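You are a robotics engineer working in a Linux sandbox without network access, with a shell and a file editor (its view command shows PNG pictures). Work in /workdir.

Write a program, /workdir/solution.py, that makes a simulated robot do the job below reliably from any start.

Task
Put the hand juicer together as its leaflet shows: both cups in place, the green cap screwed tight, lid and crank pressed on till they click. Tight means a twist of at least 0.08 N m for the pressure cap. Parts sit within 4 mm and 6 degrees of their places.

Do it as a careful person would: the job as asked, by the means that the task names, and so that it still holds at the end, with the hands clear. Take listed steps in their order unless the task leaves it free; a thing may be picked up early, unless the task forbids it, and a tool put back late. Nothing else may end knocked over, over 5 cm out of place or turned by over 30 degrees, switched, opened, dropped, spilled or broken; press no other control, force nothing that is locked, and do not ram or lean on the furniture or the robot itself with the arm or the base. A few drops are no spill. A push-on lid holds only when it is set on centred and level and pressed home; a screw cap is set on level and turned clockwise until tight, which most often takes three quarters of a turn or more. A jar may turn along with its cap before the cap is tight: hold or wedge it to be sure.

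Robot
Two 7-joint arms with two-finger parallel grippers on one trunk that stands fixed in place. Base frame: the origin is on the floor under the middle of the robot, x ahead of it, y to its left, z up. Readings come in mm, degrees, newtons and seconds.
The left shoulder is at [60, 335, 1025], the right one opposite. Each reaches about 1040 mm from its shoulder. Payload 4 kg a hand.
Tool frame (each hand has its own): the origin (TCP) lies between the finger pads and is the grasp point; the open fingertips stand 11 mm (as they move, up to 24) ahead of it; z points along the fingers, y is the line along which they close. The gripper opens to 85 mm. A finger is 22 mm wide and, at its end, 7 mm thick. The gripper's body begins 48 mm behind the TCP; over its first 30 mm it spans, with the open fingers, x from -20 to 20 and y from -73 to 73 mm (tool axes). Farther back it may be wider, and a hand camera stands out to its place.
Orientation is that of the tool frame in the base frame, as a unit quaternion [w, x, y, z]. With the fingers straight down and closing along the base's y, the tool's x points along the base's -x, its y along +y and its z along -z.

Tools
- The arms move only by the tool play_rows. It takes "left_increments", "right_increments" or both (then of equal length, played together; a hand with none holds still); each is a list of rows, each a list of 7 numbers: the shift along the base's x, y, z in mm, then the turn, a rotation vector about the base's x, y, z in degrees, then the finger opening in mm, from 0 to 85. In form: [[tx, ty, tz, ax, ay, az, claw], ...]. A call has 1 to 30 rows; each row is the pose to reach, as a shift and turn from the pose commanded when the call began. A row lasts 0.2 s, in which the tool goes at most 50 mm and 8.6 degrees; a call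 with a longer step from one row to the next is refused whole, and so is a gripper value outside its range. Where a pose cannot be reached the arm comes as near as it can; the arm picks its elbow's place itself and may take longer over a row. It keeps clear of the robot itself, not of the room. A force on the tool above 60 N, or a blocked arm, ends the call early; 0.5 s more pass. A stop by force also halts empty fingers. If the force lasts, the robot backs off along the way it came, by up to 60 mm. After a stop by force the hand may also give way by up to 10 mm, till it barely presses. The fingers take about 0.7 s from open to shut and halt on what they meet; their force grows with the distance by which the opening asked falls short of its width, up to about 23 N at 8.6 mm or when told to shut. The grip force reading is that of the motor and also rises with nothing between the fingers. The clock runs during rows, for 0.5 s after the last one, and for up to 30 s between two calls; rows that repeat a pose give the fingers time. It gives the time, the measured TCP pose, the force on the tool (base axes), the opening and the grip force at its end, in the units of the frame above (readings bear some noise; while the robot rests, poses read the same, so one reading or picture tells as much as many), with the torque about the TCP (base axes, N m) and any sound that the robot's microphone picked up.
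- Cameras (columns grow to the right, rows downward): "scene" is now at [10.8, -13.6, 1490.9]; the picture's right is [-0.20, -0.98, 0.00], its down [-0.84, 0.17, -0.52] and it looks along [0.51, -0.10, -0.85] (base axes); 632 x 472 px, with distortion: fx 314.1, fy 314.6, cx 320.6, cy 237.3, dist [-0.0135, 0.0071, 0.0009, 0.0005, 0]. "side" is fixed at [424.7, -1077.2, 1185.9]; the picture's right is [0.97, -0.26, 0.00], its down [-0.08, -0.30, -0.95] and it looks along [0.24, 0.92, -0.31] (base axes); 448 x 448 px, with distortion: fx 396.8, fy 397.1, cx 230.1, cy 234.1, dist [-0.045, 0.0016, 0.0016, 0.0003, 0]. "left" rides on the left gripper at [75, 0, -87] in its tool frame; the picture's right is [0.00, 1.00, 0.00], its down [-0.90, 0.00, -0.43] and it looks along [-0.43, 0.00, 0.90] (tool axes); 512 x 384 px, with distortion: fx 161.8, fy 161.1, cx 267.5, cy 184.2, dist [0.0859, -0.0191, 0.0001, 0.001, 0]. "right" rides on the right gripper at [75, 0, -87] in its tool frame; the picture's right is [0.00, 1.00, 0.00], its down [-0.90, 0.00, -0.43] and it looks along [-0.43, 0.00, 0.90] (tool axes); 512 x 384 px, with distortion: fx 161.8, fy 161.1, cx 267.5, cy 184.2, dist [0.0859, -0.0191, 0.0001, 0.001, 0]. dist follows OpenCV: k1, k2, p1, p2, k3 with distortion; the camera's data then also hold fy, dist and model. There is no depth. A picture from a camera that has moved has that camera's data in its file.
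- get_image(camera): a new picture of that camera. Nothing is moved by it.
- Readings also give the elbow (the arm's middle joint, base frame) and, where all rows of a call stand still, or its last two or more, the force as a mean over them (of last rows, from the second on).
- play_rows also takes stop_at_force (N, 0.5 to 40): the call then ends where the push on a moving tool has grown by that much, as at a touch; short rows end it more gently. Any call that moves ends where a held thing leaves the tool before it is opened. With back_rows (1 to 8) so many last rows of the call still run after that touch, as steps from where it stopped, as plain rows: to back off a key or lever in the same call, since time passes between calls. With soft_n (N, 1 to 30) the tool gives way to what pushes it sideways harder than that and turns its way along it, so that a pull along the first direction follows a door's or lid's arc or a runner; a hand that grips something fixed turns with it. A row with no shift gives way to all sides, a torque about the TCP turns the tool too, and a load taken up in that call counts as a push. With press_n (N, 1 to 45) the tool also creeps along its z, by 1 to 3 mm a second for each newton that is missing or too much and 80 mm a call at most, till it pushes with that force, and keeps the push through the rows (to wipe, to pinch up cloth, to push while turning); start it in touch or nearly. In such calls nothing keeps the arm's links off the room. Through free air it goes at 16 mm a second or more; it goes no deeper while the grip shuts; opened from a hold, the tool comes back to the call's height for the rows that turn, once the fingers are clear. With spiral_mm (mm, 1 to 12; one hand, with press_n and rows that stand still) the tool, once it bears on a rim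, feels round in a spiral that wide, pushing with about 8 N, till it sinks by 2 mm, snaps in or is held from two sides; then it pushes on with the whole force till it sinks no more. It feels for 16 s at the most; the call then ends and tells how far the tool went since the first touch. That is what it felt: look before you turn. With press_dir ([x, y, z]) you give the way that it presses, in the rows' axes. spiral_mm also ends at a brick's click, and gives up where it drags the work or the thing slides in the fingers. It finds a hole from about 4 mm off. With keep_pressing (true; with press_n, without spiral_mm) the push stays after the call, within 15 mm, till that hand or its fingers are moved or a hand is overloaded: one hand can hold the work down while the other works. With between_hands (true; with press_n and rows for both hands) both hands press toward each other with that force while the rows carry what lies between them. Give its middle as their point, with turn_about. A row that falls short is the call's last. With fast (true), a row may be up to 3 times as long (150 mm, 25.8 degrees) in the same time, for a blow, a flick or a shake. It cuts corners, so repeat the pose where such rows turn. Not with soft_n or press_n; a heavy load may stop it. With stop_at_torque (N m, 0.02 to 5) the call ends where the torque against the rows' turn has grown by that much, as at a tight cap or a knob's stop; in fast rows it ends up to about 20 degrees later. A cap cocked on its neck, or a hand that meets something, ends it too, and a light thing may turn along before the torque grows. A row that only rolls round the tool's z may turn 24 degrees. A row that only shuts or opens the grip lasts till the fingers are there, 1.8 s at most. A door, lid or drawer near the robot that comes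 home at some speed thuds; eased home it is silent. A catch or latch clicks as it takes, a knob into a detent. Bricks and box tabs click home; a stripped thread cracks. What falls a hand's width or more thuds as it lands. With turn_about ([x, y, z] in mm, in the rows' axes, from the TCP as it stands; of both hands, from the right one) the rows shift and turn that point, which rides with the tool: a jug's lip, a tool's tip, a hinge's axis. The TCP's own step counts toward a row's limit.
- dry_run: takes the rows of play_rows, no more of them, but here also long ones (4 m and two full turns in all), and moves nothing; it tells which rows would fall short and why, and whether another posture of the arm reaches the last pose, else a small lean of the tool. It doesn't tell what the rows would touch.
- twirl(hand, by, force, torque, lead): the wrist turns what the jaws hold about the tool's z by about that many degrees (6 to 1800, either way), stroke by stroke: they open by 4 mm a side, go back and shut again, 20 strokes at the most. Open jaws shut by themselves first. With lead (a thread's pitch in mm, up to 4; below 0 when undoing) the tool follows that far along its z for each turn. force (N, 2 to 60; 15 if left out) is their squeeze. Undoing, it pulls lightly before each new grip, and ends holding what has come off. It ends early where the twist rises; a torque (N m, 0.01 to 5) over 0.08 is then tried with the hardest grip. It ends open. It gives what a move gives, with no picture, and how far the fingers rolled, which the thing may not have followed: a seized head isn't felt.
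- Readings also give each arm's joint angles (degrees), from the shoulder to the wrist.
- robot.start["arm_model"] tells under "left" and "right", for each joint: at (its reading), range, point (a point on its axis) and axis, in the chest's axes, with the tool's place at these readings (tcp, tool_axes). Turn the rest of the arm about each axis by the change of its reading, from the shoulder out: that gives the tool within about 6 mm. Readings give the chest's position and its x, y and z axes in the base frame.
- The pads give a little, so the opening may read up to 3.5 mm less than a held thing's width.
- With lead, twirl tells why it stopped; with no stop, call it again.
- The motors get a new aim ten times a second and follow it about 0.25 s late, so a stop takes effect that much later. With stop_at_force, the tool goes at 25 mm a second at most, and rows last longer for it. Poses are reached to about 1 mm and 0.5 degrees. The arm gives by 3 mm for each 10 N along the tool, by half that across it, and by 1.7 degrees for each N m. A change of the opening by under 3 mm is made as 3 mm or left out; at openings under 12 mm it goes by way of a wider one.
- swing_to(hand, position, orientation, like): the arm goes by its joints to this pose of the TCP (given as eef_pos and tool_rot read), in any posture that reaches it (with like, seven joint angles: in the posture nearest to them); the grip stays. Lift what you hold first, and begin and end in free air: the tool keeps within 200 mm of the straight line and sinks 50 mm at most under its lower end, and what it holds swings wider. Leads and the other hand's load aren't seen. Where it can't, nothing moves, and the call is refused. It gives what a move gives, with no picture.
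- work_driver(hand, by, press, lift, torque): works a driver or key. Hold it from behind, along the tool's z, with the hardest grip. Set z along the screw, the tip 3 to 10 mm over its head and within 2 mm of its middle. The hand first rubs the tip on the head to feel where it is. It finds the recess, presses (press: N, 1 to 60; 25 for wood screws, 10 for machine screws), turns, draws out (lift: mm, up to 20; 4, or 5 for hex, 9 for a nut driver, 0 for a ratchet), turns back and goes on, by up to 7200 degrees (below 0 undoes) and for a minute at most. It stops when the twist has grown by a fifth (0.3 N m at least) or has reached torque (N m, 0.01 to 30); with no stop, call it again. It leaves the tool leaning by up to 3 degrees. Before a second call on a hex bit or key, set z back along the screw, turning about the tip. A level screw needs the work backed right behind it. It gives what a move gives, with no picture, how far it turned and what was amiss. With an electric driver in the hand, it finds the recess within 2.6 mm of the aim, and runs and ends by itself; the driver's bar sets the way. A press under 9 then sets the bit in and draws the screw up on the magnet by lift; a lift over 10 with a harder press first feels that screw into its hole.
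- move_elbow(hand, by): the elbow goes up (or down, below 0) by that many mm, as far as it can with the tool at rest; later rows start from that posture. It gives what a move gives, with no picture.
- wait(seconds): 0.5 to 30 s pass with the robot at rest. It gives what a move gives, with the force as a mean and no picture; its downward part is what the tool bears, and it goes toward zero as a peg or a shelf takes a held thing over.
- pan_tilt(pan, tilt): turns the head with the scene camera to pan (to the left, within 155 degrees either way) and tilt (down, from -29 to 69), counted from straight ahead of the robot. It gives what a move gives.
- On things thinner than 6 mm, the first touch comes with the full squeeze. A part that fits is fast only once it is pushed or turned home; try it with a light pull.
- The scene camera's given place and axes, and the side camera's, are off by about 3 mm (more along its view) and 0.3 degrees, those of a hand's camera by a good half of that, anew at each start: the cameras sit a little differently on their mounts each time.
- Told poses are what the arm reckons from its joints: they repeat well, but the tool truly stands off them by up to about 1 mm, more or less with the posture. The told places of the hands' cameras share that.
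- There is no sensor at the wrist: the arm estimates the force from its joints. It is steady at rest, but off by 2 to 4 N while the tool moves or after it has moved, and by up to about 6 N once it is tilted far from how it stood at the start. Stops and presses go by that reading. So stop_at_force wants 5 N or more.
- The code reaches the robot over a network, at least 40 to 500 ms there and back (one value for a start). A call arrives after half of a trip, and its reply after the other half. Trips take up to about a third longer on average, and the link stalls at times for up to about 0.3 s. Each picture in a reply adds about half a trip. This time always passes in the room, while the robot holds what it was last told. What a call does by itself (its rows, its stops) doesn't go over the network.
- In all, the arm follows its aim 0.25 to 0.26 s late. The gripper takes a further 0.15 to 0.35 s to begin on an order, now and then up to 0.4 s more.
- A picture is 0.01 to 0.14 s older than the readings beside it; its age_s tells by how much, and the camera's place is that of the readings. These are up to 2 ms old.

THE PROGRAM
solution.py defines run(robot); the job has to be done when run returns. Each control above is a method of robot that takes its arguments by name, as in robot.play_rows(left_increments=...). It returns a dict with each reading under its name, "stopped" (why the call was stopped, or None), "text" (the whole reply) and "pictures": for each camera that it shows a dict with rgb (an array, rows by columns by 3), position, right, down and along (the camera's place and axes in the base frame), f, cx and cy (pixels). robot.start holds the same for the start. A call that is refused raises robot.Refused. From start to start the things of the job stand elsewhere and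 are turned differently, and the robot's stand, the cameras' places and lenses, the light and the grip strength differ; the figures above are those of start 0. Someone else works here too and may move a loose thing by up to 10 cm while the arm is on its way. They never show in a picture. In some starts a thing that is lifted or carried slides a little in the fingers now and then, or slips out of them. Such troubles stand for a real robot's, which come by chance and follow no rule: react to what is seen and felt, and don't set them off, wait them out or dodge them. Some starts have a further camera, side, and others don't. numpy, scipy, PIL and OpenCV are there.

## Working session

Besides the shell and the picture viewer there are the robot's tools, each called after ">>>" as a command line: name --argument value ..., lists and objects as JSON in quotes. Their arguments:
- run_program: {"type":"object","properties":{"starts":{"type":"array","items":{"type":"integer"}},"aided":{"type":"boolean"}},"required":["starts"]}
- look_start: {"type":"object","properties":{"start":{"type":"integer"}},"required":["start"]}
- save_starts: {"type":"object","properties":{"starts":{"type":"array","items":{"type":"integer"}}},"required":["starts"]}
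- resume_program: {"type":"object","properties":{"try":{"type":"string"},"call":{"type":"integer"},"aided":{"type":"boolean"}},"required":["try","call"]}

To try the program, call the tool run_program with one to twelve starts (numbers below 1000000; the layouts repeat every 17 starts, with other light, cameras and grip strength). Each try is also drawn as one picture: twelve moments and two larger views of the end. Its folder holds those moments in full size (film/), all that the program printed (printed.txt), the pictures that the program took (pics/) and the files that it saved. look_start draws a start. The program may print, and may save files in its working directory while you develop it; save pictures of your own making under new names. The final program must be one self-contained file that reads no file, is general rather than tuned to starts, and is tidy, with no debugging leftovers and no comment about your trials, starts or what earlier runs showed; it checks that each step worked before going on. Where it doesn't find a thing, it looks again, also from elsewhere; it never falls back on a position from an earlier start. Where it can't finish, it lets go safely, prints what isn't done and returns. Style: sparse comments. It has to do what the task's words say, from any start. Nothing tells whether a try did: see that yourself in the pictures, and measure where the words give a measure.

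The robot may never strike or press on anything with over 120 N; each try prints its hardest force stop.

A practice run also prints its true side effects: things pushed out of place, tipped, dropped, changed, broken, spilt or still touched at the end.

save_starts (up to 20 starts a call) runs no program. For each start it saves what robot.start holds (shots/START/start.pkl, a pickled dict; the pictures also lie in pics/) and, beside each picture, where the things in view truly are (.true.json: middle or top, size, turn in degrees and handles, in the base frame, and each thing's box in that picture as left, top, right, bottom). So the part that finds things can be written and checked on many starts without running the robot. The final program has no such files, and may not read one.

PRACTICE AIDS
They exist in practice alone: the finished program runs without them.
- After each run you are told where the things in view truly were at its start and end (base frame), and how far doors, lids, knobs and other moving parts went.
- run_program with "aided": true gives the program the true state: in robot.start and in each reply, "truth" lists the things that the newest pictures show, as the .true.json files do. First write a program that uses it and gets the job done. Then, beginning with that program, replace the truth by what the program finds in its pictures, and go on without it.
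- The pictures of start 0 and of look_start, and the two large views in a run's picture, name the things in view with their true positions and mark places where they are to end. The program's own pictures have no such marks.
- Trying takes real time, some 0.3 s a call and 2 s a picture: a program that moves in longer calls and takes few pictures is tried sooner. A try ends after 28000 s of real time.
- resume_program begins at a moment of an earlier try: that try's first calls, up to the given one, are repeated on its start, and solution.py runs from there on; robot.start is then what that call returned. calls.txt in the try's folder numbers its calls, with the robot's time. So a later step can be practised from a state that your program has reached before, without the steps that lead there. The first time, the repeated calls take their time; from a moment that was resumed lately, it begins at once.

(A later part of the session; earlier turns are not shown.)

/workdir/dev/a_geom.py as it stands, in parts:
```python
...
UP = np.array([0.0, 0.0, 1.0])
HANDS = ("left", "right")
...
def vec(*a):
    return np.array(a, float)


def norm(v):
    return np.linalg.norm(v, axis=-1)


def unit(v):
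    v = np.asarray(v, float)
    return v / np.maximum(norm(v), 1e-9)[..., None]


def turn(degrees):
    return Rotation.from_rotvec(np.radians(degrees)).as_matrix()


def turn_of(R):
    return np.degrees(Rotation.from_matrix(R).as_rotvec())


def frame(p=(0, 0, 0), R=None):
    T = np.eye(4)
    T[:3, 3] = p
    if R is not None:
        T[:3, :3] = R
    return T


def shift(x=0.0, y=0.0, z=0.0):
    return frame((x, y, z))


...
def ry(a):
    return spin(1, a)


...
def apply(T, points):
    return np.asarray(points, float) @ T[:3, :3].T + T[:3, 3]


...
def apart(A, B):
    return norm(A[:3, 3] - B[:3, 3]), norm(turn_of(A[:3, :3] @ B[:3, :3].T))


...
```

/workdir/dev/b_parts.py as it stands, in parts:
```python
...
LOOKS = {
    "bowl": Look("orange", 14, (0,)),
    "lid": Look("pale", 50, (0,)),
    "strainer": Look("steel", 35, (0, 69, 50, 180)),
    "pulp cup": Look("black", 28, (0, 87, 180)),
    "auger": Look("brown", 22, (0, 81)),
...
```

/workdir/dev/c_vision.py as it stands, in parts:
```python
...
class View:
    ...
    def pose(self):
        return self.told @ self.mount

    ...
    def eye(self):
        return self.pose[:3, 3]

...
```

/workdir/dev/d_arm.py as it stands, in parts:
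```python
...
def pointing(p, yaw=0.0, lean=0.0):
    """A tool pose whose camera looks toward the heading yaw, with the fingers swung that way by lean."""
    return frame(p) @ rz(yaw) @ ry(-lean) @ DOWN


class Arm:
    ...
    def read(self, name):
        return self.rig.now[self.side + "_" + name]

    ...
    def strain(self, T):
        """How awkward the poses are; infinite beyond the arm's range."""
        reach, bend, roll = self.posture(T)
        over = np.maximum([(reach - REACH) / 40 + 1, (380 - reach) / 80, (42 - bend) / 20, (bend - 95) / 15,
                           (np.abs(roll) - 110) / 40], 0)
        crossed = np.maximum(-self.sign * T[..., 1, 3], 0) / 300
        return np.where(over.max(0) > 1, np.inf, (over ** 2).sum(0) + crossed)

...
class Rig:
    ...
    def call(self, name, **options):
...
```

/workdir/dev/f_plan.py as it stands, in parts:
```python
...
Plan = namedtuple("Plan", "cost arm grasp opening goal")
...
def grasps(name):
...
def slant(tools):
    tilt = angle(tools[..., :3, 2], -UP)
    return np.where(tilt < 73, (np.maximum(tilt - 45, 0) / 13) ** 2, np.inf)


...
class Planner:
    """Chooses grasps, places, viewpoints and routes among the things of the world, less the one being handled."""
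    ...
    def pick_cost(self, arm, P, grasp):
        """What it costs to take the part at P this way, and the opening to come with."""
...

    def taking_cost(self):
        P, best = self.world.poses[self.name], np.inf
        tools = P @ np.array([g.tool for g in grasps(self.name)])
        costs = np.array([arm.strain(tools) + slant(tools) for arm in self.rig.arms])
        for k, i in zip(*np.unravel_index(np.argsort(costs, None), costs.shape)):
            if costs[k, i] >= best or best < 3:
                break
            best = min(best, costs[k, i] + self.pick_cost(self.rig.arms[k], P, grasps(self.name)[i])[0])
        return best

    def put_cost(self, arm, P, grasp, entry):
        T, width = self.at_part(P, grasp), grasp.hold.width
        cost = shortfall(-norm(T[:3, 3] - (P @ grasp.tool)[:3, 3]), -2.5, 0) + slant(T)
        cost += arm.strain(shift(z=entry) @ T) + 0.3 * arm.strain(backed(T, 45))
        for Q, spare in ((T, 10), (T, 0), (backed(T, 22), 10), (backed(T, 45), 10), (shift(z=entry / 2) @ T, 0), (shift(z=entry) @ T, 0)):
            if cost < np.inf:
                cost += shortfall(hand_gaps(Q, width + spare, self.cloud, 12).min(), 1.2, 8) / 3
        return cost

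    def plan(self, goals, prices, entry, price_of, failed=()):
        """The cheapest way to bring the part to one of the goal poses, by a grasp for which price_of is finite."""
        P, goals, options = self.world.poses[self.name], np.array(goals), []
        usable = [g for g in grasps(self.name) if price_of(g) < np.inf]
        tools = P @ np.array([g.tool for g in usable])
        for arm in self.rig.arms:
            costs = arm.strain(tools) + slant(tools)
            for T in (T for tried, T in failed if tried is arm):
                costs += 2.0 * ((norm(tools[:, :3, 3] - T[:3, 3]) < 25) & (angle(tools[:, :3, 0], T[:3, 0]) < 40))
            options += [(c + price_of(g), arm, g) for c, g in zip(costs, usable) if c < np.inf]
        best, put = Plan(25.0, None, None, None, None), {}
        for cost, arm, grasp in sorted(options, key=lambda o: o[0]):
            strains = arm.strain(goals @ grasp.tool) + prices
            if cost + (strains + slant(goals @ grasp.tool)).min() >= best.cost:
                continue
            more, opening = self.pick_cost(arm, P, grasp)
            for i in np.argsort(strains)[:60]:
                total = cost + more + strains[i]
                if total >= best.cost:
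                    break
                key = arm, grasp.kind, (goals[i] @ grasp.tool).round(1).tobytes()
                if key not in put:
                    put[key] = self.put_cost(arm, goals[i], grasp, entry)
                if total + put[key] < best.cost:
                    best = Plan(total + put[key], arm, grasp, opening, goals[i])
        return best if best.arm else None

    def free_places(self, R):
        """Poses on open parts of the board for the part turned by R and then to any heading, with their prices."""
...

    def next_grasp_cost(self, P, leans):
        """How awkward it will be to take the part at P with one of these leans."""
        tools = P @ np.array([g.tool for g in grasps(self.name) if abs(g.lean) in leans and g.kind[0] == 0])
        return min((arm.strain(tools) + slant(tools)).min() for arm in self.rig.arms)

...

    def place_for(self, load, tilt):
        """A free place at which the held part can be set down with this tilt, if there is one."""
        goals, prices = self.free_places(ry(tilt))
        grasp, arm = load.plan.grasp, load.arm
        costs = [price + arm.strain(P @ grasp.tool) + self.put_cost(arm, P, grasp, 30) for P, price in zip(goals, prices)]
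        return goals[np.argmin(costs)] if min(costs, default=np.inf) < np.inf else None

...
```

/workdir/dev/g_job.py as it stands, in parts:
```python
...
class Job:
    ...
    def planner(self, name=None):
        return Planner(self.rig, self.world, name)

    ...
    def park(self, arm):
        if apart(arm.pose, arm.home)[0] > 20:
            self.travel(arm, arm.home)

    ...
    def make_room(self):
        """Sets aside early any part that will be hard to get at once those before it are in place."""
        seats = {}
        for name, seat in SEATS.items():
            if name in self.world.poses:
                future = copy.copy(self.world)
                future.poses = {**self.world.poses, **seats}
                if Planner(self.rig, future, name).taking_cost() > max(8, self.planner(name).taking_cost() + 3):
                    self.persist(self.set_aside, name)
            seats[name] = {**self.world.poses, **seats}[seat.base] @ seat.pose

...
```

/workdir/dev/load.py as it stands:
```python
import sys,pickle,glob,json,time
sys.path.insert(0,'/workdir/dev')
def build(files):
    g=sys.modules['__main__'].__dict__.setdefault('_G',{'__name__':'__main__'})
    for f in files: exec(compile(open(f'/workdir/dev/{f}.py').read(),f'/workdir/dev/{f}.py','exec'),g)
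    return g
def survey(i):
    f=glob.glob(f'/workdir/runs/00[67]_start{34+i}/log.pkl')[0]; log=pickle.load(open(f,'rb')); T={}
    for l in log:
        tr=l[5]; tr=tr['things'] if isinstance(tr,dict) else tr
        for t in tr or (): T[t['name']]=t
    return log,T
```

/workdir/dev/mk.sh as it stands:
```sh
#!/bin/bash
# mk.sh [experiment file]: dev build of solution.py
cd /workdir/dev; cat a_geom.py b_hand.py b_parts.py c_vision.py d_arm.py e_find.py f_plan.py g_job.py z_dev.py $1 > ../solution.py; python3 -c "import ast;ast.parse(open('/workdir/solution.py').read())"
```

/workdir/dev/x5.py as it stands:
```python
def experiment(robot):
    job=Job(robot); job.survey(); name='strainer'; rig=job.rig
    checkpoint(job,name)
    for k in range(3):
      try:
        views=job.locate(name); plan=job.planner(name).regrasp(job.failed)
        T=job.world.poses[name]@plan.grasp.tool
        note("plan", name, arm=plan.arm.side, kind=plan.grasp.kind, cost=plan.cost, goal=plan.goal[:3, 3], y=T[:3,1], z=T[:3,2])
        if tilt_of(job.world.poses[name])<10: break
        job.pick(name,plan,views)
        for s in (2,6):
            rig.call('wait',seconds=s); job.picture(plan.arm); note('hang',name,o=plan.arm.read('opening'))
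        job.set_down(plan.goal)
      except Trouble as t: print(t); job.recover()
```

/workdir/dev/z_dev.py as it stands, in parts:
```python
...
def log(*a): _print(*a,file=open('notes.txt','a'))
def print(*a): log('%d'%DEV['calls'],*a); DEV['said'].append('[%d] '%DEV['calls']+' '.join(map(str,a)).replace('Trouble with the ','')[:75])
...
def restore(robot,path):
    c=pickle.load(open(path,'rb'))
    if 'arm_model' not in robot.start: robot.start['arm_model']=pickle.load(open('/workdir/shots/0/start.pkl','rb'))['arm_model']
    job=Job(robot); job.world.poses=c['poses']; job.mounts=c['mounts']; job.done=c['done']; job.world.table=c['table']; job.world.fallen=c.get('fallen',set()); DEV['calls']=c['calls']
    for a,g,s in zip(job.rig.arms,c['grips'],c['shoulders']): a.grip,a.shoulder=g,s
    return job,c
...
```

```bash
cd /workdir/dev; python3 - <<'E'
import re
s=open('f_plan.py').read()
old=s[s.index('    def taking_cost(self):'):s.index('    def put_cost(self')]
new='''    def taking(self, P, leans=None):
        """The arms and grasps for the part at P, each with its awkwardness, the least first."""
        usable = [g for g in grasps(self.name) if not leans or abs(g.lean) in leans and g.kind[0] == 0]
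        tools = P @ np.array([g.tool for g in usable])
        options = [(cost, arm, g) for arm in self.rig.arms for cost, g in zip(arm.strain(tools) + slant(tools), usable) if cost < np.inf]
        return sorted(options, key=lambda o: o[0]) or [(np.inf, None, None)]

    def taking_cost(self, P, leans=None):
        best = np.inf
        for cost, arm, grasp in self.taking(P, leans):
            if cost >= best or best < 1:
                break
            best = min(best, cost + self.pick_cost(arm, P, grasp)[0])
        return best

'''
s=s.replace(old,new)
s=s.replace('''    def plan(self, goals, prices, entry, price_of, failed=()):
        """The cheapest way to bring the part to one of the goal poses, by a grasp for which price_of is finite."""''','''    def plan(self, goals, prices, entry, price_of, failed=(), sequel=lambda i: 0):
        """The cheapest way to bring the part to one of the goal poses, by a grasp for which price_of is finite.

        sequel gives the further price of a goal, which takes long to reckon.
        """''')
s=s.replace('''                if total + put[key] < best.cost:
                    best = Plan(total + put[key], arm, grasp, opening, goals[i])''','''                total += put[key]
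                if total < best.cost and total + sequel(i) < best.cost:
                    best = Plan(total + sequel(i), arm, grasp, opening, goals[i])''')
old=s[s.index('    def next_grasp_cost('):s.index('    def place_for(')]
new='''    def relay(self, tilt, price, failed):
        """A plan that sets the part on the board with this tilt, where it is easy to take for the next step."""
        @functools.lru_cache(None)
        def sequel(i):
            return self.taking_cost(goals[i], leans) - least[i]

        (goals, prices), leans = self.free_places(ry(tilt)), (35, 45) if tilt else (0, 8, 12)
        least = [self.taking(P, leans)[0][0] for P in goals]
        return self.plan(goals, prices + least + price, 30, lambda g: 0.5 * g.kind[0], failed, sequel) if goals else None

    def regrasp(self, failed):
        """A plan that stands the part upright on the board, or else lays it so that this can be done next."""
        plans = []
        for tilt, price in [(0, 0)] + [(t, 6) for t in LOOKS[self.name].tilts if 60 < abs(t) < 120]:
            if not any(plan.cost < price for plan in plans):
                plans += filter(None, [self.relay(tilt, price, failed)])
        return min(plans, key=lambda plan: plan.cost, default=None)

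'''
s=s.replace(old,new)
open('f_plan.py','w').write(s)
s=open('g_job.py').read()
s=s.replace('''                if Planner(self.rig, future, name).taking_cost() > max(8, self.planner(name).taking_cost() + 3):''','''                now, later = (Planner(self.rig, world, name).taking_cost(world.poses[name]) for world in (self.world, future))
                if later > max(8, now + 3):''')
open('g_job.py','w').write(s)
E
time python3 tplan.py 0 1 3 4 11 14
```

```text
0: pul:l(0, 0) 0.0, jui:r(0, 0) 0.0, bow:l(0, 12) 2.1, cap:l(0, 16) 1.8, sea:r(0, 0) 0.0, str:r(1, -90)>[ 641. -374.] 12.5, str:r(0, 8) 4.2, aug:r(0, 8) 0.8, lid:r(0, 12) 1.4, press0, pus:r(0, 8) 1.9, cra:r(0, 45)>[ 681. -395.] 7.2, cra:r(0, 8) 1.0, press8 | 494s sim, 21s cpu
1: pul:l(0, 0) 0.0, jui:r(0, 8) 0.8, bow:l(0, 12) 1.7, cap:l(0, 16) 1.9, sea:l(0, 8) 2.3, str:r(1, -90)>[ 724. -279.] 11.1, str:r(0, 8) 4.3, aug:r(0, 8) 1.1, lid:r(0, -20) 3.1, press8, pus:r(0, 12) 2.4, cra:l(1, 45)>[524. 219.] 4.2, cra:l(0, -24) 3.4, press8 | 519s sim, 17s cpu
3: pul:l(0, -8) 1.0, no view no clear wa, jui:r(0, -125)>[ 573. -312.] 8.5, jui:r(0, -24) 4.6, no view no clear wa, bow:l(0, 0) 0.1, cap:l(0, 90)>[469. 228.] 7.4, cap:l(0, -24) 6.2, NOWATCH, sea:r(0, 0) 0.0, str:r(1, 62)>[ 556. -315.] 9.4, str:r(0, 35)>[ 573. -344.] 2.1, str:r(0, 0) 1.2, aug:r(0, 0) 0.0, lid:r(0, 0) 0.0, press0, pus:r(0, 0) 0.8, cra:r(1, 35)>[ 547. -284.] 4.2, cra:r(0, 0) 0.2, press0 | 567s sim, 17s cpu
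4: pul:l(0, 0) 0.1, jui:r(0, 0) 0.1, bow:l(0, 0) 0.0, cap:l(0, 0) 0.0, sea:l(0, 0) 0.0, str:l(1, 90)>[458. 415.] 9.6, str:r(0, 8) 7.8, aug:l(0, 0) 0.7, lid:r(0, -12) 2.3, press0, pus:l(0, 0) 0.8, cra:l(1, -55)>[440. 366.] 5.2, cra:l(0, 0) 0.3, press0 | 555s sim, 17s cpu
11: pul:l(0, 0) 0.3, near155 right ['put_in_place', 'insert', 'peer', 'travel'], near154 right ['put_in_place', 'insert', 'park', 'travel'], jui:r(0, 0) 0.0, bow:l(0, 0) 0.1, cap:l(0, 0) 0.1, sea:l(0, 0) 0.3, str:l(1, 70)>[495. 303.] 8.3, str:l(0, 8) 4.1, aug:r(0, 0) 0.0, lid:r(0, 0) 0.0, press0, pus:r(0, 0) 0.9, cra:l(1, 35)>[426. 253.] 3.4, cra:l(0, 0) 0.5, press0 | 531s sim, 14s cpu
14: pul:l(0, -125)>[699. 320.] 8.4, pul:l(0, -24) 5.5, jui:r(0, 0) 0.0, bow:l(0, 0) 0.0, cap:l(0, -70)>[461. 232.] 8.9, cap:l(0, -24) 6.2, sea:r(0, 0) 0.4, str:r(0, 0) 1.2, aug:r(0, 8) 1.3, lid:r(0, 16) 2.7, press0, pus:l(0, 8) 1.9, cra:r(1, 45)>[ 688. -250.] 4.3, cra:r(0, 8) 1.2, press8 | 561s sim, 17s cpu
real	0m55.866s
user	1m41.932s
sys	0m0.566s
```

```bash
cd /workdir/dev; sed -i 's/for k in range(3)/for k in range(4)/' x5.py; ./mk.sh x5.py
```

```text
(no output)
```

>>> run_program --starts '[69,71,72,79]' --aided true

```text
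start 69: the program ran to its end; ended at 146 s after 72 calls; force stops 0; side effects: none; picture: runs/027_start69/film.png
truly, at the start (base frame, mm): juicer stand middle [660.0, -59.0, 804.0], turned -94.0 degrees; juice cup middle [768.0, -346.0, 784.0], turned 63.0 degrees; juicer bowl middle [617.0, 344.0, 792.0], turned -84.0 degrees; seal ring middle [679.0, 152.0, 756.0], turned 122.0 degrees; auger middle [488.0, -138.0, 823.0], turned -75.0 degrees; strainer middle [830.0, -258.0, 775.0], turned 50.0 degrees; pulp cup middle [518.0, 117.0, 784.0], turned 90.0 degrees; pusher middle [579.0, -264.0, 773.0], turned -136.0 degrees; juicer lid middle [580.0, -385.0, 779.0], turned 107.0 degrees; crank middle [489.0, -42.0, 764.0], turned 18.0 degrees; pressure cap middle [799.0, 53.0, 761.0], turned 60.0 degrees; juicer board middle [640.0, -57.0, 748.0], turned -94.0 degrees
truly, at the end (base frame, mm): juicer stand middle [660.0, -59.0, 804.0], turned -94.0 degrees; juice cup middle [768.0, -346.0, 784.0], turned 63.0 degrees; juicer bowl middle [617.0, 344.0, 792.0], turned -84.0 degrees; seal ring middle [679.0, 152.0, 756.0], turned 122.0 degrees; auger middle [488.0, -138.0, 823.0], turned -75.0 degrees; strainer middle [668.0, -290.0, 788.0], turned 141.0 degrees; pulp cup middle [518.0, 117.0, 784.0], turned 90.0 degrees; pusher middle [579.0, -264.0, 773.0], turned -136.0 degrees; juicer lid middle [580.0, -385.0, 779.0], turned 107.0 degrees; crank middle [489.0, -42.0, 764.0], turned 18.0 degrees; pressure cap middle [799.0, 53.0, 761.0], turned 60.0 degrees; juicer board middle [640.0, -57.0, 748.0], turned -94.0 degrees; juicer leaflet middle [1005.0, -295.0, 873.0], turned -85.0 degrees; kitchen cloth middle [688.0, -761.0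, 763.0], its own corners [[656.0, -857.0, 746.0], [730.0, -829.0, 741.0], [699.0, -680.0, 741.0], [580.0, -732.0, 741.0]], 24% lying open
done 0;

start 71: the program ran to its end; ended at 125 s after 65 calls; force stops 0; side effects: none; picture: runs/027_start71/film.png
truly, at the start (base frame, mm): juicer stand middle [494.0, -13.0, 804.0], turned -90.0 degrees; juice cup middle [708.0, -153.0, 767.0], turned 105.0 degrees; juicer bowl middle [499.0, 339.0, 792.0], turned -170.0 degrees; seal ring middle [665.0, -77.0, 744.0], turned 115.0 degrees; auger middle [491.0, -234.0, 823.0], turned 161.0 degrees; strainer middle [707.0, -286.0, 775.0], turned -110.0 degrees; pulp cup middle [313.0, 196.0, 784.0], turned -157.0 degrees; pusher middle [353.0, -72.0, 773.0], turned 121.0 degrees; juicer lid middle [430.0, -432.0, 778.0], turned -132.0 degrees; crank middle [349.0, 60.0, 765.0], turned -64.0 degrees; pressure cap middle [661.0, 157.0, 755.0], turned -93.0 degrees; juicer board middle [474.0, -13.0, 748.0], turned -90.0 degrees; juicer leaflet middle [853.0, -239.0, 873.0], turned -89.0 degrees
truly, at the end (base frame, mm): juicer stand middle [494.0, -13.0, 804.0], turned -90.0 degrees; juice cup middle [708.0, -153.0, 767.0], turned 105.0 degrees; juicer bowl middle [499.0, 339.0, 792.0], turned -170.0 degrees; seal ring middle [665.0, -77.0, 744.0], turned 115.0 degrees; auger middle [491.0, -234.0, 823.0], turned 161.0 degrees; strainer middle [575.0, -348.0, 787.0], turned -165.0 degrees; pulp cup middle [313.0, 196.0, 784.0], turned -157.0 degrees; pusher middle [353.0, -72.0, 773.0], turned 121.0 degrees; juicer lid middle [430.0, -432.0, 778.0], turned -132.0 degrees; crank middle [349.0, 60.0, 765.0], turned -64.0 degrees; pressure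 cap middle [661.0, 157.0, 755.0], turned -93.0 degrees; juicer leaflet middle [857.0, -239.0, 873.0], turned -89.0 degrees; kitchen cloth middle [537.0, -761.0, 763.0], its own corners [[506.0, -857.0, 746.0], [579.0, -829.0, 741.0], [549.0, -681.0, 741.0], [430.0, -732.0, 741.0]], 24% lying open; juicer board middle [474.0, -13.0, 748.0], turned -90.0 degrees
done 0; [51] the right arm did not get there [58] the right arm did not get there [65] the right arm did not get there

start 72: the program ran to its end; ended at 147 s after 72 calls; force stops 0; side effects: none; picture: runs/027_start72/film.png
truly, at the start (base frame, mm): juicer stand middle [509.0, 94.0, 804.0], turned -91.0 degrees; juice cup middle [330.0, -91.0, 784.0], turned 81.0 degrees; juicer bowl middle [556.0, 502.0, 792.0], turned 3.0 degrees; seal ring middle [377.0, -5.0, 756.0], turned -1.0 degrees; auger middle [412.0, -158.0, 823.0], turned 8.0 degrees; strainer middle [704.0, -171.0, 775.0], turned 57.0 degrees; pulp cup middle [426.0, 302.0, 784.0], turned -107.0 degrees; pusher middle [651.0, 144.0, 773.0], turned -59.0 degrees; juicer lid middle [536.0, -277.0, 779.0], turned 162.0 degrees; crank middle [660.0, 47.0, 758.0], turned -21.0 degrees; pressure cap middle [563.0, 361.0, 761.0], turned -47.0 degrees; juicer board middle [489.0, 94.0, 748.0], turned -91.0 degrees
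truly, at the end (base frame, mm): juicer stand middle [509.0, 94.0, 804.0], turned -91.0 degrees; juice cup middle [330.0, -91.0, 784.0], turned 81.0 degrees; juicer bowl middle [556.0, 502.0, 792.0], turned 3.0 degrees; seal ring middle [377.0, -5.0, 756.0], turned -1.0 degrees; auger middle [412.0, -158.0, 823.0], turned 8.0 degrees; strainer middle [524.0, -137.0, 788.0], turned -117.0 degrees; pulp cup middle [426.0, 302.0, 784.0], turned -107.0 degrees; pusher middle [651.0, 144.0, 773.0], turned -59.0 degrees; juicer lid middle [536.0, -277.0, 779.0], turned 162.0 degrees; crank middle [660.0, 47.0, 758.0], turned -21.0 degrees; pressure cap middle [563.0, 361.0, 761.0], turned -47.0 degrees; juicer board middle [489.0, 94.0, 748.0], turned -91.0 degrees; juicer leaflet middle [867.0, -190.0, 873.0], turned -89.0 degrees
done 0;

start 79: the program ran to its end; ended at 191 s after 92 calls; force stops 0; side effects: none; picture: runs/027_start79/film.png
truly, at the start (base frame, mm): juicer stand middle [516.0, -15.0, 804.0], turned -87.0 degrees; juice cup middle [513.0, -232.0, 784.0], turned -41.0 degrees; juicer bowl middle [507.0, 354.0, 792.0], turned 31.0 degrees; seal ring middle [366.0, 105.0, 756.0], turned 43.0 degrees; auger middle [446.0, -331.0, 823.0], turned 109.0 degrees; strainer middle [733.0, 67.0, 775.0], turned 89.0 degrees; pulp cup middle [364.0, 177.0, 784.0], turned -87.0 degrees; pusher middle [411.0, -200.0, 773.0], turned 89.0 degrees; juicer lid middle [573.0, -361.0, 779.0], turned -85.0 degrees; crank middle [353.0, -21.0, 765.0], turned -152.0 degrees; pressure cap middle [435.0, 168.0, 761.0], turned 76.0 degrees; juicer board middle [496.0, -16.0, 748.0], turned -87.0 degrees; juicer leaflet middle [851.0, -337.0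, 873.0], turned -91.0 degrees
truly, at the end (base frame, mm): juicer stand middle [516.0, -15.0, 804.0], turned -87.0 degrees; juice cup middle [513.0, -232.0, 784.0], turned -41.0 degrees; juicer bowl middle [507.0, 354.0, 792.0], turned 31.0 degrees; seal ring middle [366.0, 105.0, 756.0], turned 43.0 degrees; auger middle [446.0, -331.0, 823.0], turned 109.0 degrees; strainer middle [561.0, 219.0, 788.0], turned -16.0 degrees; pulp cup middle [364.0, 177.0, 784.0], turned -87.0 degrees; pusher middle [411.0, -200.0, 773.0], turned 89.0 degrees; juicer lid middle [573.0, -361.0, 779.0], turned -85.0 degrees; crank middle [353.0, -21.0, 765.0], turned -152.0 degrees; pressure cap middle [435.0, 168.0, 761.0], turned 76.0 degrees; juicer board middle [496.0, -16.0, 748.0], turned -87.0 degrees; kitchen cloth middle [538.0, -761.0, 763.0], its own corners [[506.0, -857.0, 746.0], [580.0, -829.0, 741.0], [549.0, -680.0, 741.0], [430.0, -732.0, 741.0]], 24% lying open
done 0; [56] it slipped out of the fingers
```

```bash
cd /workdir; for d in runs/027*; do echo == $d; grep -v surveyed $d/notes.txt | cut -c1-200 | head -40; done
```

```text
== runs/027_start69
26 62s located strainer: score=0.47 by=1.11 err[0.4 0.8 -1.8] tilt 70:71
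26 62s plan strainer: arm=right kind=[1 90 0] cost=12.53 goal=[666.1 -254.2 772.3] y=[-0.60 -0.80 0.00] z=[0.27 -0.20 -0.94] err[0.4 0.8 -1.8] tilt 70:71
29 68s pregrasp strainer: score=0.31 err[0.4 0.8 -1.8] tilt 70:71
29 68s pregrasp again strainer: score=0.44 by=4.09 err[0.4 0.8 -1.8] tilt 70:71
32 74s gripped strainer: width=48.30 expected=47.70 err[-1.3 3.4 -1.8] tilt 70:71
34 76s in hand strainer: support=[0.29 366.0] moved=[1.4 0.15 3.3 0.01 -2.9 -0.15] err[0.1 1.1 -6.9] tilt 73:71
36 79s hang strainer: o=48.30 err[0.1 1.1 -5.9] tilt 73:71
38 86s hang strainer: o=48.30 err[0.1 1.1 -5.9] tilt 73:71
40 90s in hand strainer: support=[0.48 356.8] moved=[3.6 0.26 -2.6 -0.01 3.3 0.05] err[-0.2 -0.7 -0.5] tilt 66:67
42 93s set down strainer: left=1.66 err[-0.7 -0.8 -0.7] tilt 69:70
49 103s located strainer: score=0.52 by=1.30 err[0.0 0.6 -1.9] tilt 70:71
49 103s plan strainer: arm=right kind=[0 35 180] cost=3.67 goal=[666.1 -287.8 752.0] y=[-0.87 -0.15 -0.47] z=[0.30 0.60 -0.74] err[0.0 0.6 -1.9] tilt 70:71
52 110s pregrasp strainer: score=0.64 err[0.0 0.6 -1.9] tilt 70:71
55 115s gripped strainer: width=5.60 expected=4.50 err[2.0 1.7 -1.8] tilt 70:69
57 116s in hand strainer: support=[0.44 439.1] moved=[-1.1 0.04 -0.95 -0.68 6.4 0.31] err[3.1 1.1 -3.3] tilt 65:69
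59 119s hang strainer: o=5.60 err[3.1 1.1 -3.3] tilt 65:69
61 126s hang strainer: o=5.60 err[3.1 1.1 -3.3] tilt 65:69
63 132s in hand strainer: support=[0.76 419.5] moved=[-0.54 -1.4 -0.37 -1.8 -5.9 -0.77] err[-1.6 0.9 -0.5] tilt 6:7
65 135s set down strainer: left=0.58 err[-1.0 0.6 0.0] tilt 0:0
72 145s located strainer: score=0.59 by=1.20 err[-1.1 1.5 -0.7] tilt 0:0
72 145s plan strainer: arm=right kind=[0 0 180] cost=3.68 goal=[666.1 -287.8 752.0] y=[0.00 -1.00 0.00] z=[0.00 0.00 -1.0] err[-1.1 1.5 -0.7] tilt 0:0
== runs/027_start71
26 61s located strainer: score=0.40 by=2.61 err[0.2 -0.4 0.5] tilt 70:70
26 61s plan strainer: arm=right kind=[1 62 0] cost=9.33 goal=[556.7 -314.8 772.3] y=[-0.07 -1.00 0.00] z=[-0.15 0.01 -0.99] err[0.2 -0.4 0.5] tilt 70:70
29 65s pregrasp strainer: score=0.54 err[0.2 -0.4 0.5] tilt 70:70
32 71s gripped strainer: width=48.00 expected=47.70 err[-4.7 -0.2 -0.0] tilt 70:70
34 72s in hand strainer: support=[0.13 684.0] moved=[1.2 -0.27 6.5 -0.14 1.1 -0.22] err[-5.2 0.2 -4.4] tilt 69:71
36 76s hang strainer: o=48.00 err[-5.2 0.2 -4.4] tilt 69:71
38 82s hang strainer: o=48.00 err[-5.2 0.2 -4.4] tilt 69:71
40 85s in hand strainer: support=[0.13 690.0] moved=[-0.18 -0.10 -0.01 -0.10 -0.38 -0.23] err[-2.9 4.6 -4.8] tilt 70:71
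42 89s set down strainer: left=0.68 err[-2.6 4.7 -4.7] tilt 69:70
49 97s located strainer: score=0.53 by=4.49 err[-0.0 0.9 -0.1] tilt 71:71
49 97s plan strainer: arm=right kind=[0 35 0] cost=2.06 goal=[573.5 -343.9 752.0] y=[-0.80 -0.55 -0.24] z=[-0.16 0.59 -0.79] err[-0.0 0.9 -0.1] tilt 71:71
   [51] right hand out of reach, approached as far as the arm can: row 8 (row 8: joint 1, 6 at its end (1 is at the shoulder); short by 5.0 mm and 1.0 degrees)
51 the right arm did not get there
56 108s located strainer: score=0.53 by=0.46 err[-0.2 0.5 0.1] tilt 71:71
56 108s plan strainer: arm=right kind=[0 35 180] cost=2.07 goal=[573.5 -343.9 752.0] y=[-0.80 -0.55 -0.24] z=[-0.16 0.59 -0.79] err[-0.2 0.5 0.1] tilt 71:71
   [58] right hand out of reach, approached as far as the arm can: row 15 (row 15: joint 1, 6 at its end (1 is at the shoulder); short by 10.0 mm and 4.0 degrees)
58 the right arm did not get there
63 121s located strainer: score=0.52 by=0.25 err[-0.1 0.5 0.3] tilt 71:71
63 121s plan strainer: arm=right kind=[0 -35 180] cost=2.33 goal=[573.5 -343.9 752.0] y=[0.88 0.40 -0.24] z=[-0.42 0.44 -0.79] err[-0.1 0.5 0.3] tilt 71:71
   [65] right hand out of reach, approached as far as the arm can: row 8 (row 8: joint 1, 6 at its end (1 is at the shoulder); short by 6.0 mm and 3.0 degrees)
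65 the right arm did not get there
== runs/027_start72
26 63s located strainer: score=0.50 by=4.72 err[0.5 1.5 -0.2] tilt 70:70
26 63s plan strainer: arm=right kind=[1 62 0] cost=10.15 goal=[524.1 -169.6 772.3] y=[-0.54 -0.84 0.00] z=[-0.12 0.08 -0.99] err[0.5 1.5 -0.2] tilt 70:70
29 69s pregrasp strainer: score=0.52 err[0.5 1.5 -0.2] tilt 70:70
32 75s gripped strainer: width=47.90 expected=47.70 err[-3.7 3.8 -0.3] tilt 70:70
34 76s in hand strainer: support=[0.09 684.0] moved=[0.15 0.46 5.6 -0.32 0.19 -0.60] err[-4.3 3.3 -5.4] tilt 70:70
36 80s hang strainer: o=47.90 err[-4.3 3.3 -5.4] tilt 70:70
38 86s hang strainer: o=47.90 err[-4.3 3.3 -5.4] tilt 70:70
40 91s in hand strainer: support=[0.20 693.0] moved=[-1.7 -0.65 3.7 0.33 -2.6 0.67] err[-1.2 -7.2 -10.6] tilt 71:69
42 95s set down strainer: left=0.40 err[0.1 -6.5 -11.1] tilt 69:67
49 104s located strainer: score=0.50 by=7.34 err[-0.3 0.8 -1.3] tilt 70:70
49 104s follow juice cup: share=0.19 score=0.46 by=1.33 err[-0.6 -0.1 0.2] tilt 0:0
49 104s plan strainer: arm=right kind=[0 35 0] cost=2.87 goal=[524.1 -136.0 752.0] y=[0.70 -0.25 0.67] z=[0.39 -0.64 -0.66] err[-0.3 0.8 -1.3] tilt 70:70
52 110s pregrasp strainer: score=0.51 err[-0.3 0.8 -1.3] tilt 70:70
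55 116s gripped strainer: width=5.60 expected=4.50 err[1.6 -0.3 -2.0] tilt 70:68
57 118s in hand strainer: support=[0.60 421.7] moved=[-1.8 -0.47 -0.85 2.9 -0.77 0.92] err[-0.8 0.6 -0.4] tilt 69:67
59 120s hang strainer: o=5.60 err[-0.8 0.6 -0.4] tilt 69:67
61 127s hang strainer: o=5.60 err[-0.8 0.6 -0.4] tilt 69:67
63 132s in hand strainer: support=[0.76 424.9] moved=[-0.05 0.50 -0.52 -0.00 2.8 -0.14] err[-0.1 0.7 0.1] tilt 3:3
65 135s set down strainer: left=0.95 err[0.5 1.1 0.5] tilt 0:1
72 147s located strainer: score=0.54 by=1.54 err[-1.2 1.0 -0.1] tilt 0:0
72 147s plan strainer: arm=right kind=[0 0 180] cost=2.79 goal=[524.1 -136.0 752.0] y=[0.00 -1.00 0.00] z=[0.00 0.00 -1.0] err[-1.2 1.0 -0.1] tilt 0:0
== runs/027_start79
26 66s located strainer: score=0.56 by=4.67 err[0.4 0.5 -0.5] tilt 70:70
26 66s plan strainer: arm=left kind=[1 70 0] cost=10.44 goal=[560.8 253.0 772.3] y=[-0.10 -0.96 0.24] z=[-0.02 -0.24 -0.97] err[0.4 0.5 -0.5] tilt 70:70
29 72s pregrasp strainer: score=0.60 err[0.4 0.5 -0.5] tilt 70:70
32 79s gripped strainer: width=48.10 expected=47.70 err[-3.8 0.5 -0.5] tilt 70:70
34 80s in hand strainer: support=[0.35 713.9] moved=[1.1 -0.81 0.21 0.14 -1.8 0.50] err[-1.5 1.0 -0.7] tilt 72:70
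36 84s hang strainer: o=48.10 err[-1.5 1.0 -0.7] tilt 72:70
38 91s hang strainer: o=48.10 err[-1.5 1.0 -0.7] tilt 72:70
40 96s in hand strainer: support=[0.69 715.5] moved=[3.0 -0.19 0.46 -0.10 1.8 -0.37] err[0.4 0.2 -0.8] tilt 67:67
42 100s set down strainer: left=2.42 err[0.7 0.2 0.4] tilt 69:69
49 112s located strainer: score=0.49 by=2.33 err[-0.0 -0.3 -1.8] tilt 70:70
49 112s plan strainer: arm=left kind=[0 35 180] cost=2.94 goal=[520.9 216.9 752.0] y=[-0.87 -0.17 -0.47] z=[0.29 0.60 -0.75] err[-0.0 -0.3 -1.8] tilt 70:70
52 118s pregrasp strainer: score=0.62 err[-0.0 -0.3 -1.8] tilt 70:70
55 124s gripped strainer: width=5.50 expected=4.50 err[2.0 0.9 -2.1] tilt 70:67
   [56] stopped: stopped in row 5 (left hand): the held thing left the tool; the commanded pose is now the measured one
56 it slipped out of the fingers
65 140s wide strainer: score=0.49 at=[551.1 245.2 774.2] 
69 146s located strainer: score=0.51 by=2.97 err[0.8 1.1 2.0] tilt 71:70
69 146s plan strainer: arm=left kind=[0 45 180] cost=3.44 goal=[560.8 219.4 752.0] y=[-0.72 -0.65 -0.24] z=[-0.12 0.47 -0.88] err[0.8 1.1 2.0] tilt 71:70
72 151s pregrasp strainer: score=0.47 err[0.8 1.1 2.0] tilt 71:70
75 157s gripped strainer: width=5.50 expected=4.50 err[1.3 1.7 -0.5] tilt 71:64
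77 159s in hand strainer: support=[0.76 397.0] moved=[-2.9 0.02 -1.8 -2.4 6.3 -0.20] err[0.4 0.0 -0.0] tilt 64:64
79 162s hang strainer: o=5.50 err[0.4 0.0 -0.0] tilt 64:64
81 169s hang strainer: o=5.50 err[0.4 0.0 -0.0] tilt 64:64
83 174s in hand strainer: support=[0.79 393.9] moved=[-4.3 -0.56 5.0 -0.90 2.1 -0.53] err[0.0 -0.4 -0.9] tilt 2:2
85 178s set down strainer: left=0.33 err[0.5 0.4 -0.5] tilt 0:1
92 191s located strainer: score=0.66 by=0.72 err[-0.0 0.1 -0.9] tilt 0:0
92 191s plan strainer: arm=left kind=[0 0 180] cost=2.95 goal=[520.9 216.9 752.0] y=[0.26 -0.97 0.00] z=[0.00 0.00 -1.0] err[-0.0 0.1 -0.9] tilt 0:0
```

```bash
cd /workdir; cat > dev/t.py <<'E'
from rl import *
np.set_printoptions(precision=2,suppress=True,linewidth=200)
S=pickle.load(open('/workdir/shots/0/start.pkl','rb'))
for s in ('left','right'):
    for k,v in S['arm_model'][s].items(): print(s,k,np.array(v).tolist())
for run,calls in (('027_start71',(51,58,65)),('025_start80',(404,405,406,529,530))):
    for c,t,n,o,st,h in pickle.load(open(f'/workdir/runs/{run}/trace.pkl','rb')):
        if c in calls:
            for s in h: print(run,c,s,h[s][0][:3,3],h[s][0][:3,2],np.array(h[s][3]))
J={s:np.array([h[s][3] for f in glob.glob('/workdir/runs/02[567]*/trace.pkl') for c,t,n,o,st,h in pickle.load(open(f,'rb'))]) for s in HANDS}
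for s in J: print(s,np.percentile(J[s],[0,1,10,50,90,99,100],axis=0))
E
python3 dev/t.py; grep -n "short by\|does not go" runs/025*/notes.txt | cut -c1-260
```

```text
left at [3.29, 33.06, -36.11, 71.71, 18.99, 81.07, 142.19]
left range [[-175.0, 175.0], [-126.0, 126.0], [-175.0, 175.0], [2.0, 145.0], [-175.0, 175.0], [-117.0, 117.0], [-175.0, 175.0]]
left point [[60.0, 330.0, -128.4], [60.3, 335.4, 0.0], [175.3, 335.1, 176.3], [286.4, 323.6, 354.7], [445.7, 192.5, 324.3], [528.2, 128.2, 307.9], [528.1, 128.0, 140.4]]
left axis [[0.0, 0.0, -1.0], [0.0574, 0.9984, 0.0], [0.5446, -0.0313, 0.8381], [0.5395, 0.7782, -0.3215], [0.7806, -0.6054, -0.1554], [0.6128, 0.7902, -0.0001], [-0.0002, 0.0, -1.0]]
left slides [False, False, False, False, False, False, False]
left tcp [528.1, 128.0, -1.6]
left tool_axes [[-1.0, -0.0003, 0.0002], [-0.0003, 1.0, 0.0], [-0.0002, 0.0, -1.0]]
right at [-43.2, 17.3, -77.76, 88.59, 16.95, 87.63, 145.39]
right range [[-175.0, 175.0], [-126.0, 126.0], [-175.0, 175.0], [2.0, 145.0], [-175.0, 175.0], [-117.0, 117.0], [-175.0, 175.0]]
right point [[60.0, -330.0, -128.4], [56.3, -333.9, 0.0], [97.6, -381.4, 200.9], [139.8, -419.2, 403.6], [307.6, -295.6, 397.2], [394.5, -235.2, 393.0], [394.8, -235.0, 225.6]]
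right axis [[0.0, 0.0, 1.0], [0.6845, 0.729, 0.0], [-0.2168, 0.2036, -0.9548], [-0.5351, 0.7932, 0.2906], [-0.8216, -0.5687, 0.0395], [-0.5692, 0.8222, -0.0008], [-0.0019, -0.0004, 1.0]]
right slides [False, False, False, False, False, False, False]
right tcp [395.0, -234.9, 83.5]
right tool_axes [[-1.0, -0.0014, -0.0019], [-0.0014, 1.0, 0.0004], [0.0019, 0.0004, -1.0]]
027_start71 51 left [ 400.4  470.2 1030.6] [ 0.  0. -1.] [-156.1  -18.3 -114.6   97.7  -17.3   75.1   44.8]
027_start71 51 right [ 563.9 -402.2  913.4] [-0.16  0.47 -0.87] [-175.2  -65.1 -104.    65.9  -69.4  117.3   10. ]
027_start71 58 left [ 400.6  470.2 1030.5] [ 0. -0. -1.] [-156.1  -18.3 -114.6   97.7  -17.4   75.1   44.8]
027_start71 58 right [ 610.2 -374.5  909.3] [-0.12  0.49 -0.86] [-175.4  -67.4 -104.7   58.5  -77.2  117.6    5.3]
027_start71 65 left [ 400.4  470.3 1030.5] [ 0. -0. -1.] [-156.   -18.3 -114.5   97.7  -17.4   75.1   44.9]
027_start71 65 right [ 559.3 -399.   909.6] [-0.34  0.35 -0.87] [-175.5  -65.5 -110.8   55.2  -58.4  117.7  139.7]
025_start80 405 left [535.  121.6 843.1] [ 0.37 -0.59 -0.72] [-30.2  50.4 -51.1 121.6 176.5   5.4 174.2]
025_start80 405 right [ 400.  -470.2 1030.2] [-0.01 -0.01 -1.  ] [ 14.3  11.1  44.3 100.1  -7.7  72.2  32.1]
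025_start80 406 left [535.2 122.7 844.3] [ 0.37 -0.58 -0.73] [-29.8  49.6 -50.6 121.5 176.2   5.1 174. ]
025_start80 406 right [ 400.  -470.2 1030.2] [-0.   -0.01 -1.  ] [ 14.3  11.1  44.3 100.1  -7.7  72.2  32.1]
025_start80 530 left [ 665.7   -3.2 1047. ] [ 0.27 -0.15 -0.95] [27.5 42.1 -3.1 47.2  2.5 72.8 -2.4]
025_start80 530 right [ 450.3 -327.2 1327.7] [ 0.19  0.09 -0.98] [-17.1  12.8 -21.7  39.7   0.5 117.2  34.4]
left [[-170.8   -67.6  -158.5    24.4   -67.6     5.1  -116.1 ]
 [-156.1   -54.5  -150.7    34.86  -54.2    31.16  -79.67]
 [-150.    -40.3  -119.9    39.8   -30.08   51.32  -35.18]
 [ -32.5    45.3   -77.     95.6    30.1    75.6    15.6 ]
 [  18.4    67.88  -12.    102.2    63.8    96.6    93.1 ]
 [  36.99   79.69   10.    122.75   90.8   101.    114.89]
 [  54.4    96.2    21.6   142.1   176.5   102.6   174.2 ]]
right [[-175.5   -69.2  -146.4    22.6  -148.4    16.   -147.1 ]
 [-153.4   -58.4  -123.48   32.52 -132.5    32.7  -147.1 ]
 [ -77.3     9.1   -85.2    47.2   -24.54   46.5   -61.3 ]
 [  -3.9    31.9    -8.7    97.5    -1.3    71.7    15.6 ]
 [  33.8    57.6    30.9   101.5    32.     82.8    48.5 ]
 [  56.14   76.5    44.3   132.     73.87   97.18   96.84]
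 [  70.6    87.1    54.2   141.3    99.6   117.7   139.7 ]]
runs/025_start71/notes.txt:17:   [36] right hand out of reach, approached as far as the arm can: row 15 (row 15: the arm would meet the other arm; short by 27.0 mm and 5.0 degrees)
runs/025_start71/notes.txt:19:   [37] right hand out of reach, approached as far as the arm can: row 1 (row 1: the arm would meet the robot's body; short by 17.0 mm and 0.0 degrees)
runs/025_start71/notes.txt:21:   [38] right hand out of reach, approached as far as the arm can: row 1 (row 1: the arm would meet the robot's body; short by 40.0 mm and 4.0 degrees)
runs/025_start80/notes.txt:145:   [405] left hand out of reach, approached as far as the arm can: row 21 (row 21: joint 5, 7 at its end (1 is at the shoulder); short by 5.0 mm and 6.0 degrees)
runs/025_start80/notes.txt:146:   [406] left hand out of reach, approached as far as the arm can: row 1 (row 1: joint 5, 7 at its end (1 is at the shoulder); short by 24.0 mm and 8.0 degrees)
runs/025_start80/notes.txt:180:490 Trouble with the crank: it does not go in.
runs/025_start80/notes.txt:194:   [530] right hand out of reach, approached as far as the arm can: row 15 (row 15: joint 6 at its end (1 is at the shoulder); short by 32.0 mm and 8.0 degrees)
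```

```bash
cd /workdir; cat > dev/t.py <<'E'
from rl import *
import matplotlib
E
python3 dev/t.py 2>&1 | tail -1; cat > dev/t.py <<'E'
from rl import *
np.set_printoptions(precision=0,suppress=True,linewidth=200)
S=pickle.load(open('/workdir/shots/0/start.pkl','rb'))
def fk(s,J):
    m=S['arm_model'][s]; T=np.eye(4); pts=[]
    for p,a,q0,q in zip(m['point'],m['axis'],m['at'],J):
        pts.append(apply(T,p)); T=T@frame(p)@frame(R=turn(unit(a)*(q-q0)))@frame(-vec(*p))
    return np.array(pts)+(0,0,1025),apply(T,m['tcp'])+(0,0,1025)
def swivel(s,J):
    P,t=fk(s,J); al=unit(P[5]-P[1]); e=P[3]-P[1]; up=unit(UP-al*al[2]); out=np.cross(up,al)*(1 if s=='left' else -1)
    return np.degrees(np.arctan2(e@out,e@up))
for run in ('025_start68','025_start77','025_start80','027_start71'):
  tr=pickle.load(open(f'/workdir/runs/{run}/trace.pkl','rb'))
  for s in HANDS:
    last=None;o=[]
    for c,t,n,op,st,h in tr:
        T=h[s][0]
        if last is None or apart(T,last)[0]>200:
            J=h[s][3]; o.append('%d%s%s'%(swivel(s,J),'*' if J[1]<0 else '','H' if norm(T[:3,3]-(400,470 if s=='left' else -470,1030))<10 else '')); last=T
    print(run,s,' '.join(o))
E
python3 dev/t.py
```

```text
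ModuleNotFoundError: No module named 'matplotlib'
025_start68 left -1 2 3 3 0H 11 22 2H 20 2H 8 4 15 13 40H 60 40H 101 40H 64 40H 51 40H 44 39H 52 39H 41 39H
025_start68 right 9 10 20 23 9H 18 9H 25 8H 27 8H 27 8H 28 28 6H 24 26 11 35 23 9 5 24 18 18 11 30 28 71 38 13H
025_start77 left 1 8 11 17 6H 19 30 6H 25 7H 20 43 28 28 73H 74 72H 70 79H 77 77H 54 78H 77 76H 69 76H 76 76H 67 75H
025_start77 right 0 1 2 0 0H 2 0H 4 -1 1 3 -5H -7 -5H -4 -5H -4 -3 -5H -8 -5 -7H -18 -20 -23 -8 -6 -7 -13 -23 -30 -20 -14 -4 -4H
025_start80 left 6 9 15 17 6H 16 35 8H 27 7H 18 21 28 26 43 58H 68 59H 63 67 64H 66 63H 71 63H 67 63H 66 62 72H 56 37 23 41 22 3 -1H 7 -1H
025_start80 right 1 3 7 8 1H 22 10 0H 14 0H 8 -14 -1H 3 -1H 5 0 -3H -1 -5 -5H 0 -4H -9 -27 -14 -13 -15 -13 -33 -22 -27 -9H -14 -9H -10 -10H -13 -5 -3 10 14 0H 9 4 -2H
027_start71 left 1 -18* -17* -34* -23*H
027_start71 right 3 -27* -22* -40* -27*H -46* -54*
```

```bash
cd /workdir; cat > dev/t.py <<'E'
from rl import *
from scipy.optimize import least_squares
np.set_printoptions(precision=0,suppress=True,linewidth=200)
S=pickle.load(open('/workdir/shots/0/start.pkl','rb'))
def fk(s,J):
    m=S['arm_model'][s]; T=np.eye(4); pts=[]
    for p,a,q0,q in zip(m['point'],m['axis'],m['at'],J):
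        pts.append(apply(T,p)); T=T@frame(p)@frame(R=turn(unit(a)*(q-q0)))@frame(-vec(*p))
    return np.array(pts)+(0,0,1025),shift(z=1025)@T@frame(m['tcp'],np.array(m['tool_axes']).T)
def swivel(s,J):
    P,t=fk(s,J); al=unit(P[5]-P[1]); e=P[3]-P[1]; up=unit(UP-al*al[2]); out=np.cross(up,al)*(1 if s=='left' else -1)
    return np.degrees(np.arctan2(e@out,e@up))
for s,g in (('left',1),('right',-1)):
  for H in (pointing((400,470*g,1030),180),pointing((440,480*g,1020),180)):
    for sw in (0,15,25):
        def f(J):
            T=fk(s,J)[1]; return np.r_[T[:3,3]-H[:3,3],5*turn_of(T[:3,:3]@H[:3,:3].T),swivel(s,J)-sw]
        r=least_squares(f,[0,20,0,95,0,70,0]); print(s,H[:3,3],sw,r.x,r.cost.round(2))
E
python3 dev/t.py
cat > dev/x6.py <<'E'
def experiment(robot):
    job,c=restore(robot,'/workdir/runs/027_start71/ck_strainer.pkl'); rig=job.rig; L,R=rig.arms
    def J(a): return np.round(a.read('joint angles')).tolist(),np.round(a.read('elbow')).tolist(),np.round(a.pose[:3,3],1).tolist(),rig.now['time']
    log(J(R))
    r=robot.dry_run(right_increments=[[0,0,20,0,0,0,85],[0,30,-60,20,0,0,85]]); log({k:v for k,v in r.items() if k not in('pictures','truth')})
    r=robot.dry_run(right_increments=[[0,0,20,0,0,0,85]]); log({k:v for k,v in r.items() if k not in('pictures','truth')})
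    job.park(R); log(J(R))
    for a in rig.arms:
        q=Rotation.from_matrix(a.home[:3,:3]).as_quat()
        log('before',J(a))
        r=rig.call('swing_to',hand=a.side,position=a.home[:3,3].tolist(),orientation=[q[3],*q[:3]],like=[-60*a.sign,20,-45*a.sign,98,15*a.sign,72,15]); log(J(a),r['text'][:300])
    for by in (-30,20,200,-20):
        r=rig.call('move_elbow',hand='left',by=by); log(by,J(L),r['text'][:150])
E
dev/mk.sh x6.py
```

```text
left [ 400.  470. 1030.] 0 [-22.  10.   1.  99.  -0.  71.  23.] 0.0
left [ 400.  470. 1030.] 15 [-62.  15. -50.  98.  12.  73.  10.] 0.0
left [ 400.  470. 1030.] 25 [-72.  21. -67.  98.  20.  75.   1.] 0.0
left [ 440.  480. 1020.] 0 [-21.  15.   1.  94.  -0.  71.  22.] 0.0
left [ 440.  480. 1020.] 15 [-50.  19. -38.  93.  12.  72.   9.] 0.0
left [ 440.  480. 1020.] 25 [-60.  24. -56.  92.  21.  75.   1.] 0.0
right [ 400. -470. 1030.] 0 [-22.  10.   1.  99.  -0.  71.  23.] 0.0
right [ 400. -470. 1030.] 15 [-62.  15. -50.  98.  12.  73.  10.] 0.0
right [ 400. -470. 1030.] 25 [-72.  21. -67.  98.  20.  75.   1.] 0.0
right [ 440. -480. 1020.] 0 [-21.  15.   1.  94.  -0.  71.  22.] 0.0
right [ 440. -480. 1020.] 15 [-50.  19. -38.  93.  12.  72.   9.] 0.0
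right [ 440. -480. 1020.] 25 [-60.  24. -56.  92.  21.  75.   1.] 0.0
```

```bash
cd /workdir; sed -i 's/like=\[-60\*a.sign,20,-45\*a.sign,98,15\*a.sign,72,15\]/like=[-67,18,-59,98,16,74,5]/' dev/x6.py; dev/mk.sh x6.py
```

```text
(no output)
```

>>> resume_program --try "027_start71" --call 51 --aided true

```text
start 71: the program ran to its end; ended at 120 s after 9 calls; force stops 0; side effects: none; picture: runs/028_start71/film.png
truly, at the start (base frame, mm): juicer stand middle [494.0, -13.0, 804.0], turned -90.0 degrees; juice cup middle [708.0, -153.0, 767.0], turned 105.0 degrees; juicer bowl middle [499.0, 339.0, 792.0], turned -170.0 degrees; seal ring middle [665.0, -77.0, 744.0], turned 115.0 degrees; auger middle [491.0, -234.0, 823.0], turned 161.0 degrees; strainer middle [707.0, -286.0, 775.0], turned -110.0 degrees; pulp cup middle [313.0, 196.0, 784.0], turned -157.0 degrees; pusher middle [353.0, -72.0, 773.0], turned 121.0 degrees; juicer lid middle [430.0, -432.0, 778.0], turned -132.0 degrees; crank middle [349.0, 60.0, 765.0], turned -64.0 degrees; pressure cap middle [661.0, 157.0, 755.0], turned -93.0 degrees; juicer board middle [474.0, -13.0, 748.0], turned -90.0 degrees; juicer leaflet middle [853.0, -239.0, 873.0], turned -89.0 degrees
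truly, at the end (base frame, mm): juicer stand middle [494.0, -13.0, 804.0], turned -90.0 degrees; juice cup middle [708.0, -153.0, 767.0], turned 105.0 degrees; juicer bowl middle [499.0, 339.0, 792.0], turned -170.0 degrees; seal ring middle [665.0, -77.0, 744.0], turned 115.0 degrees; auger middle [491.0, -234.0, 823.0], turned 161.0 degrees; strainer middle [575.0, -348.0, 787.0], turned -165.0 degrees; pulp cup middle [313.0, 196.0, 784.0], turned -157.0 degrees; pusher middle [353.0, -72.0, 773.0], turned 121.0 degrees; juicer lid middle [430.0, -432.0, 778.0], turned -132.0 degrees; crank middle [349.0, 60.0, 765.0], turned -64.0 degrees; pressure cap middle [661.0, 157.0, 755.0], turned -93.0 degrees; kitchen cloth middle [537.0, -761.0, 763.0], its own corners [[506.0, -857.0, 746.0], [579.0, -829.0, 741.0], [549.0, -681.0, 741.0], [430.0, -732.0, 741.0]], 24% lying open
done 0;
```

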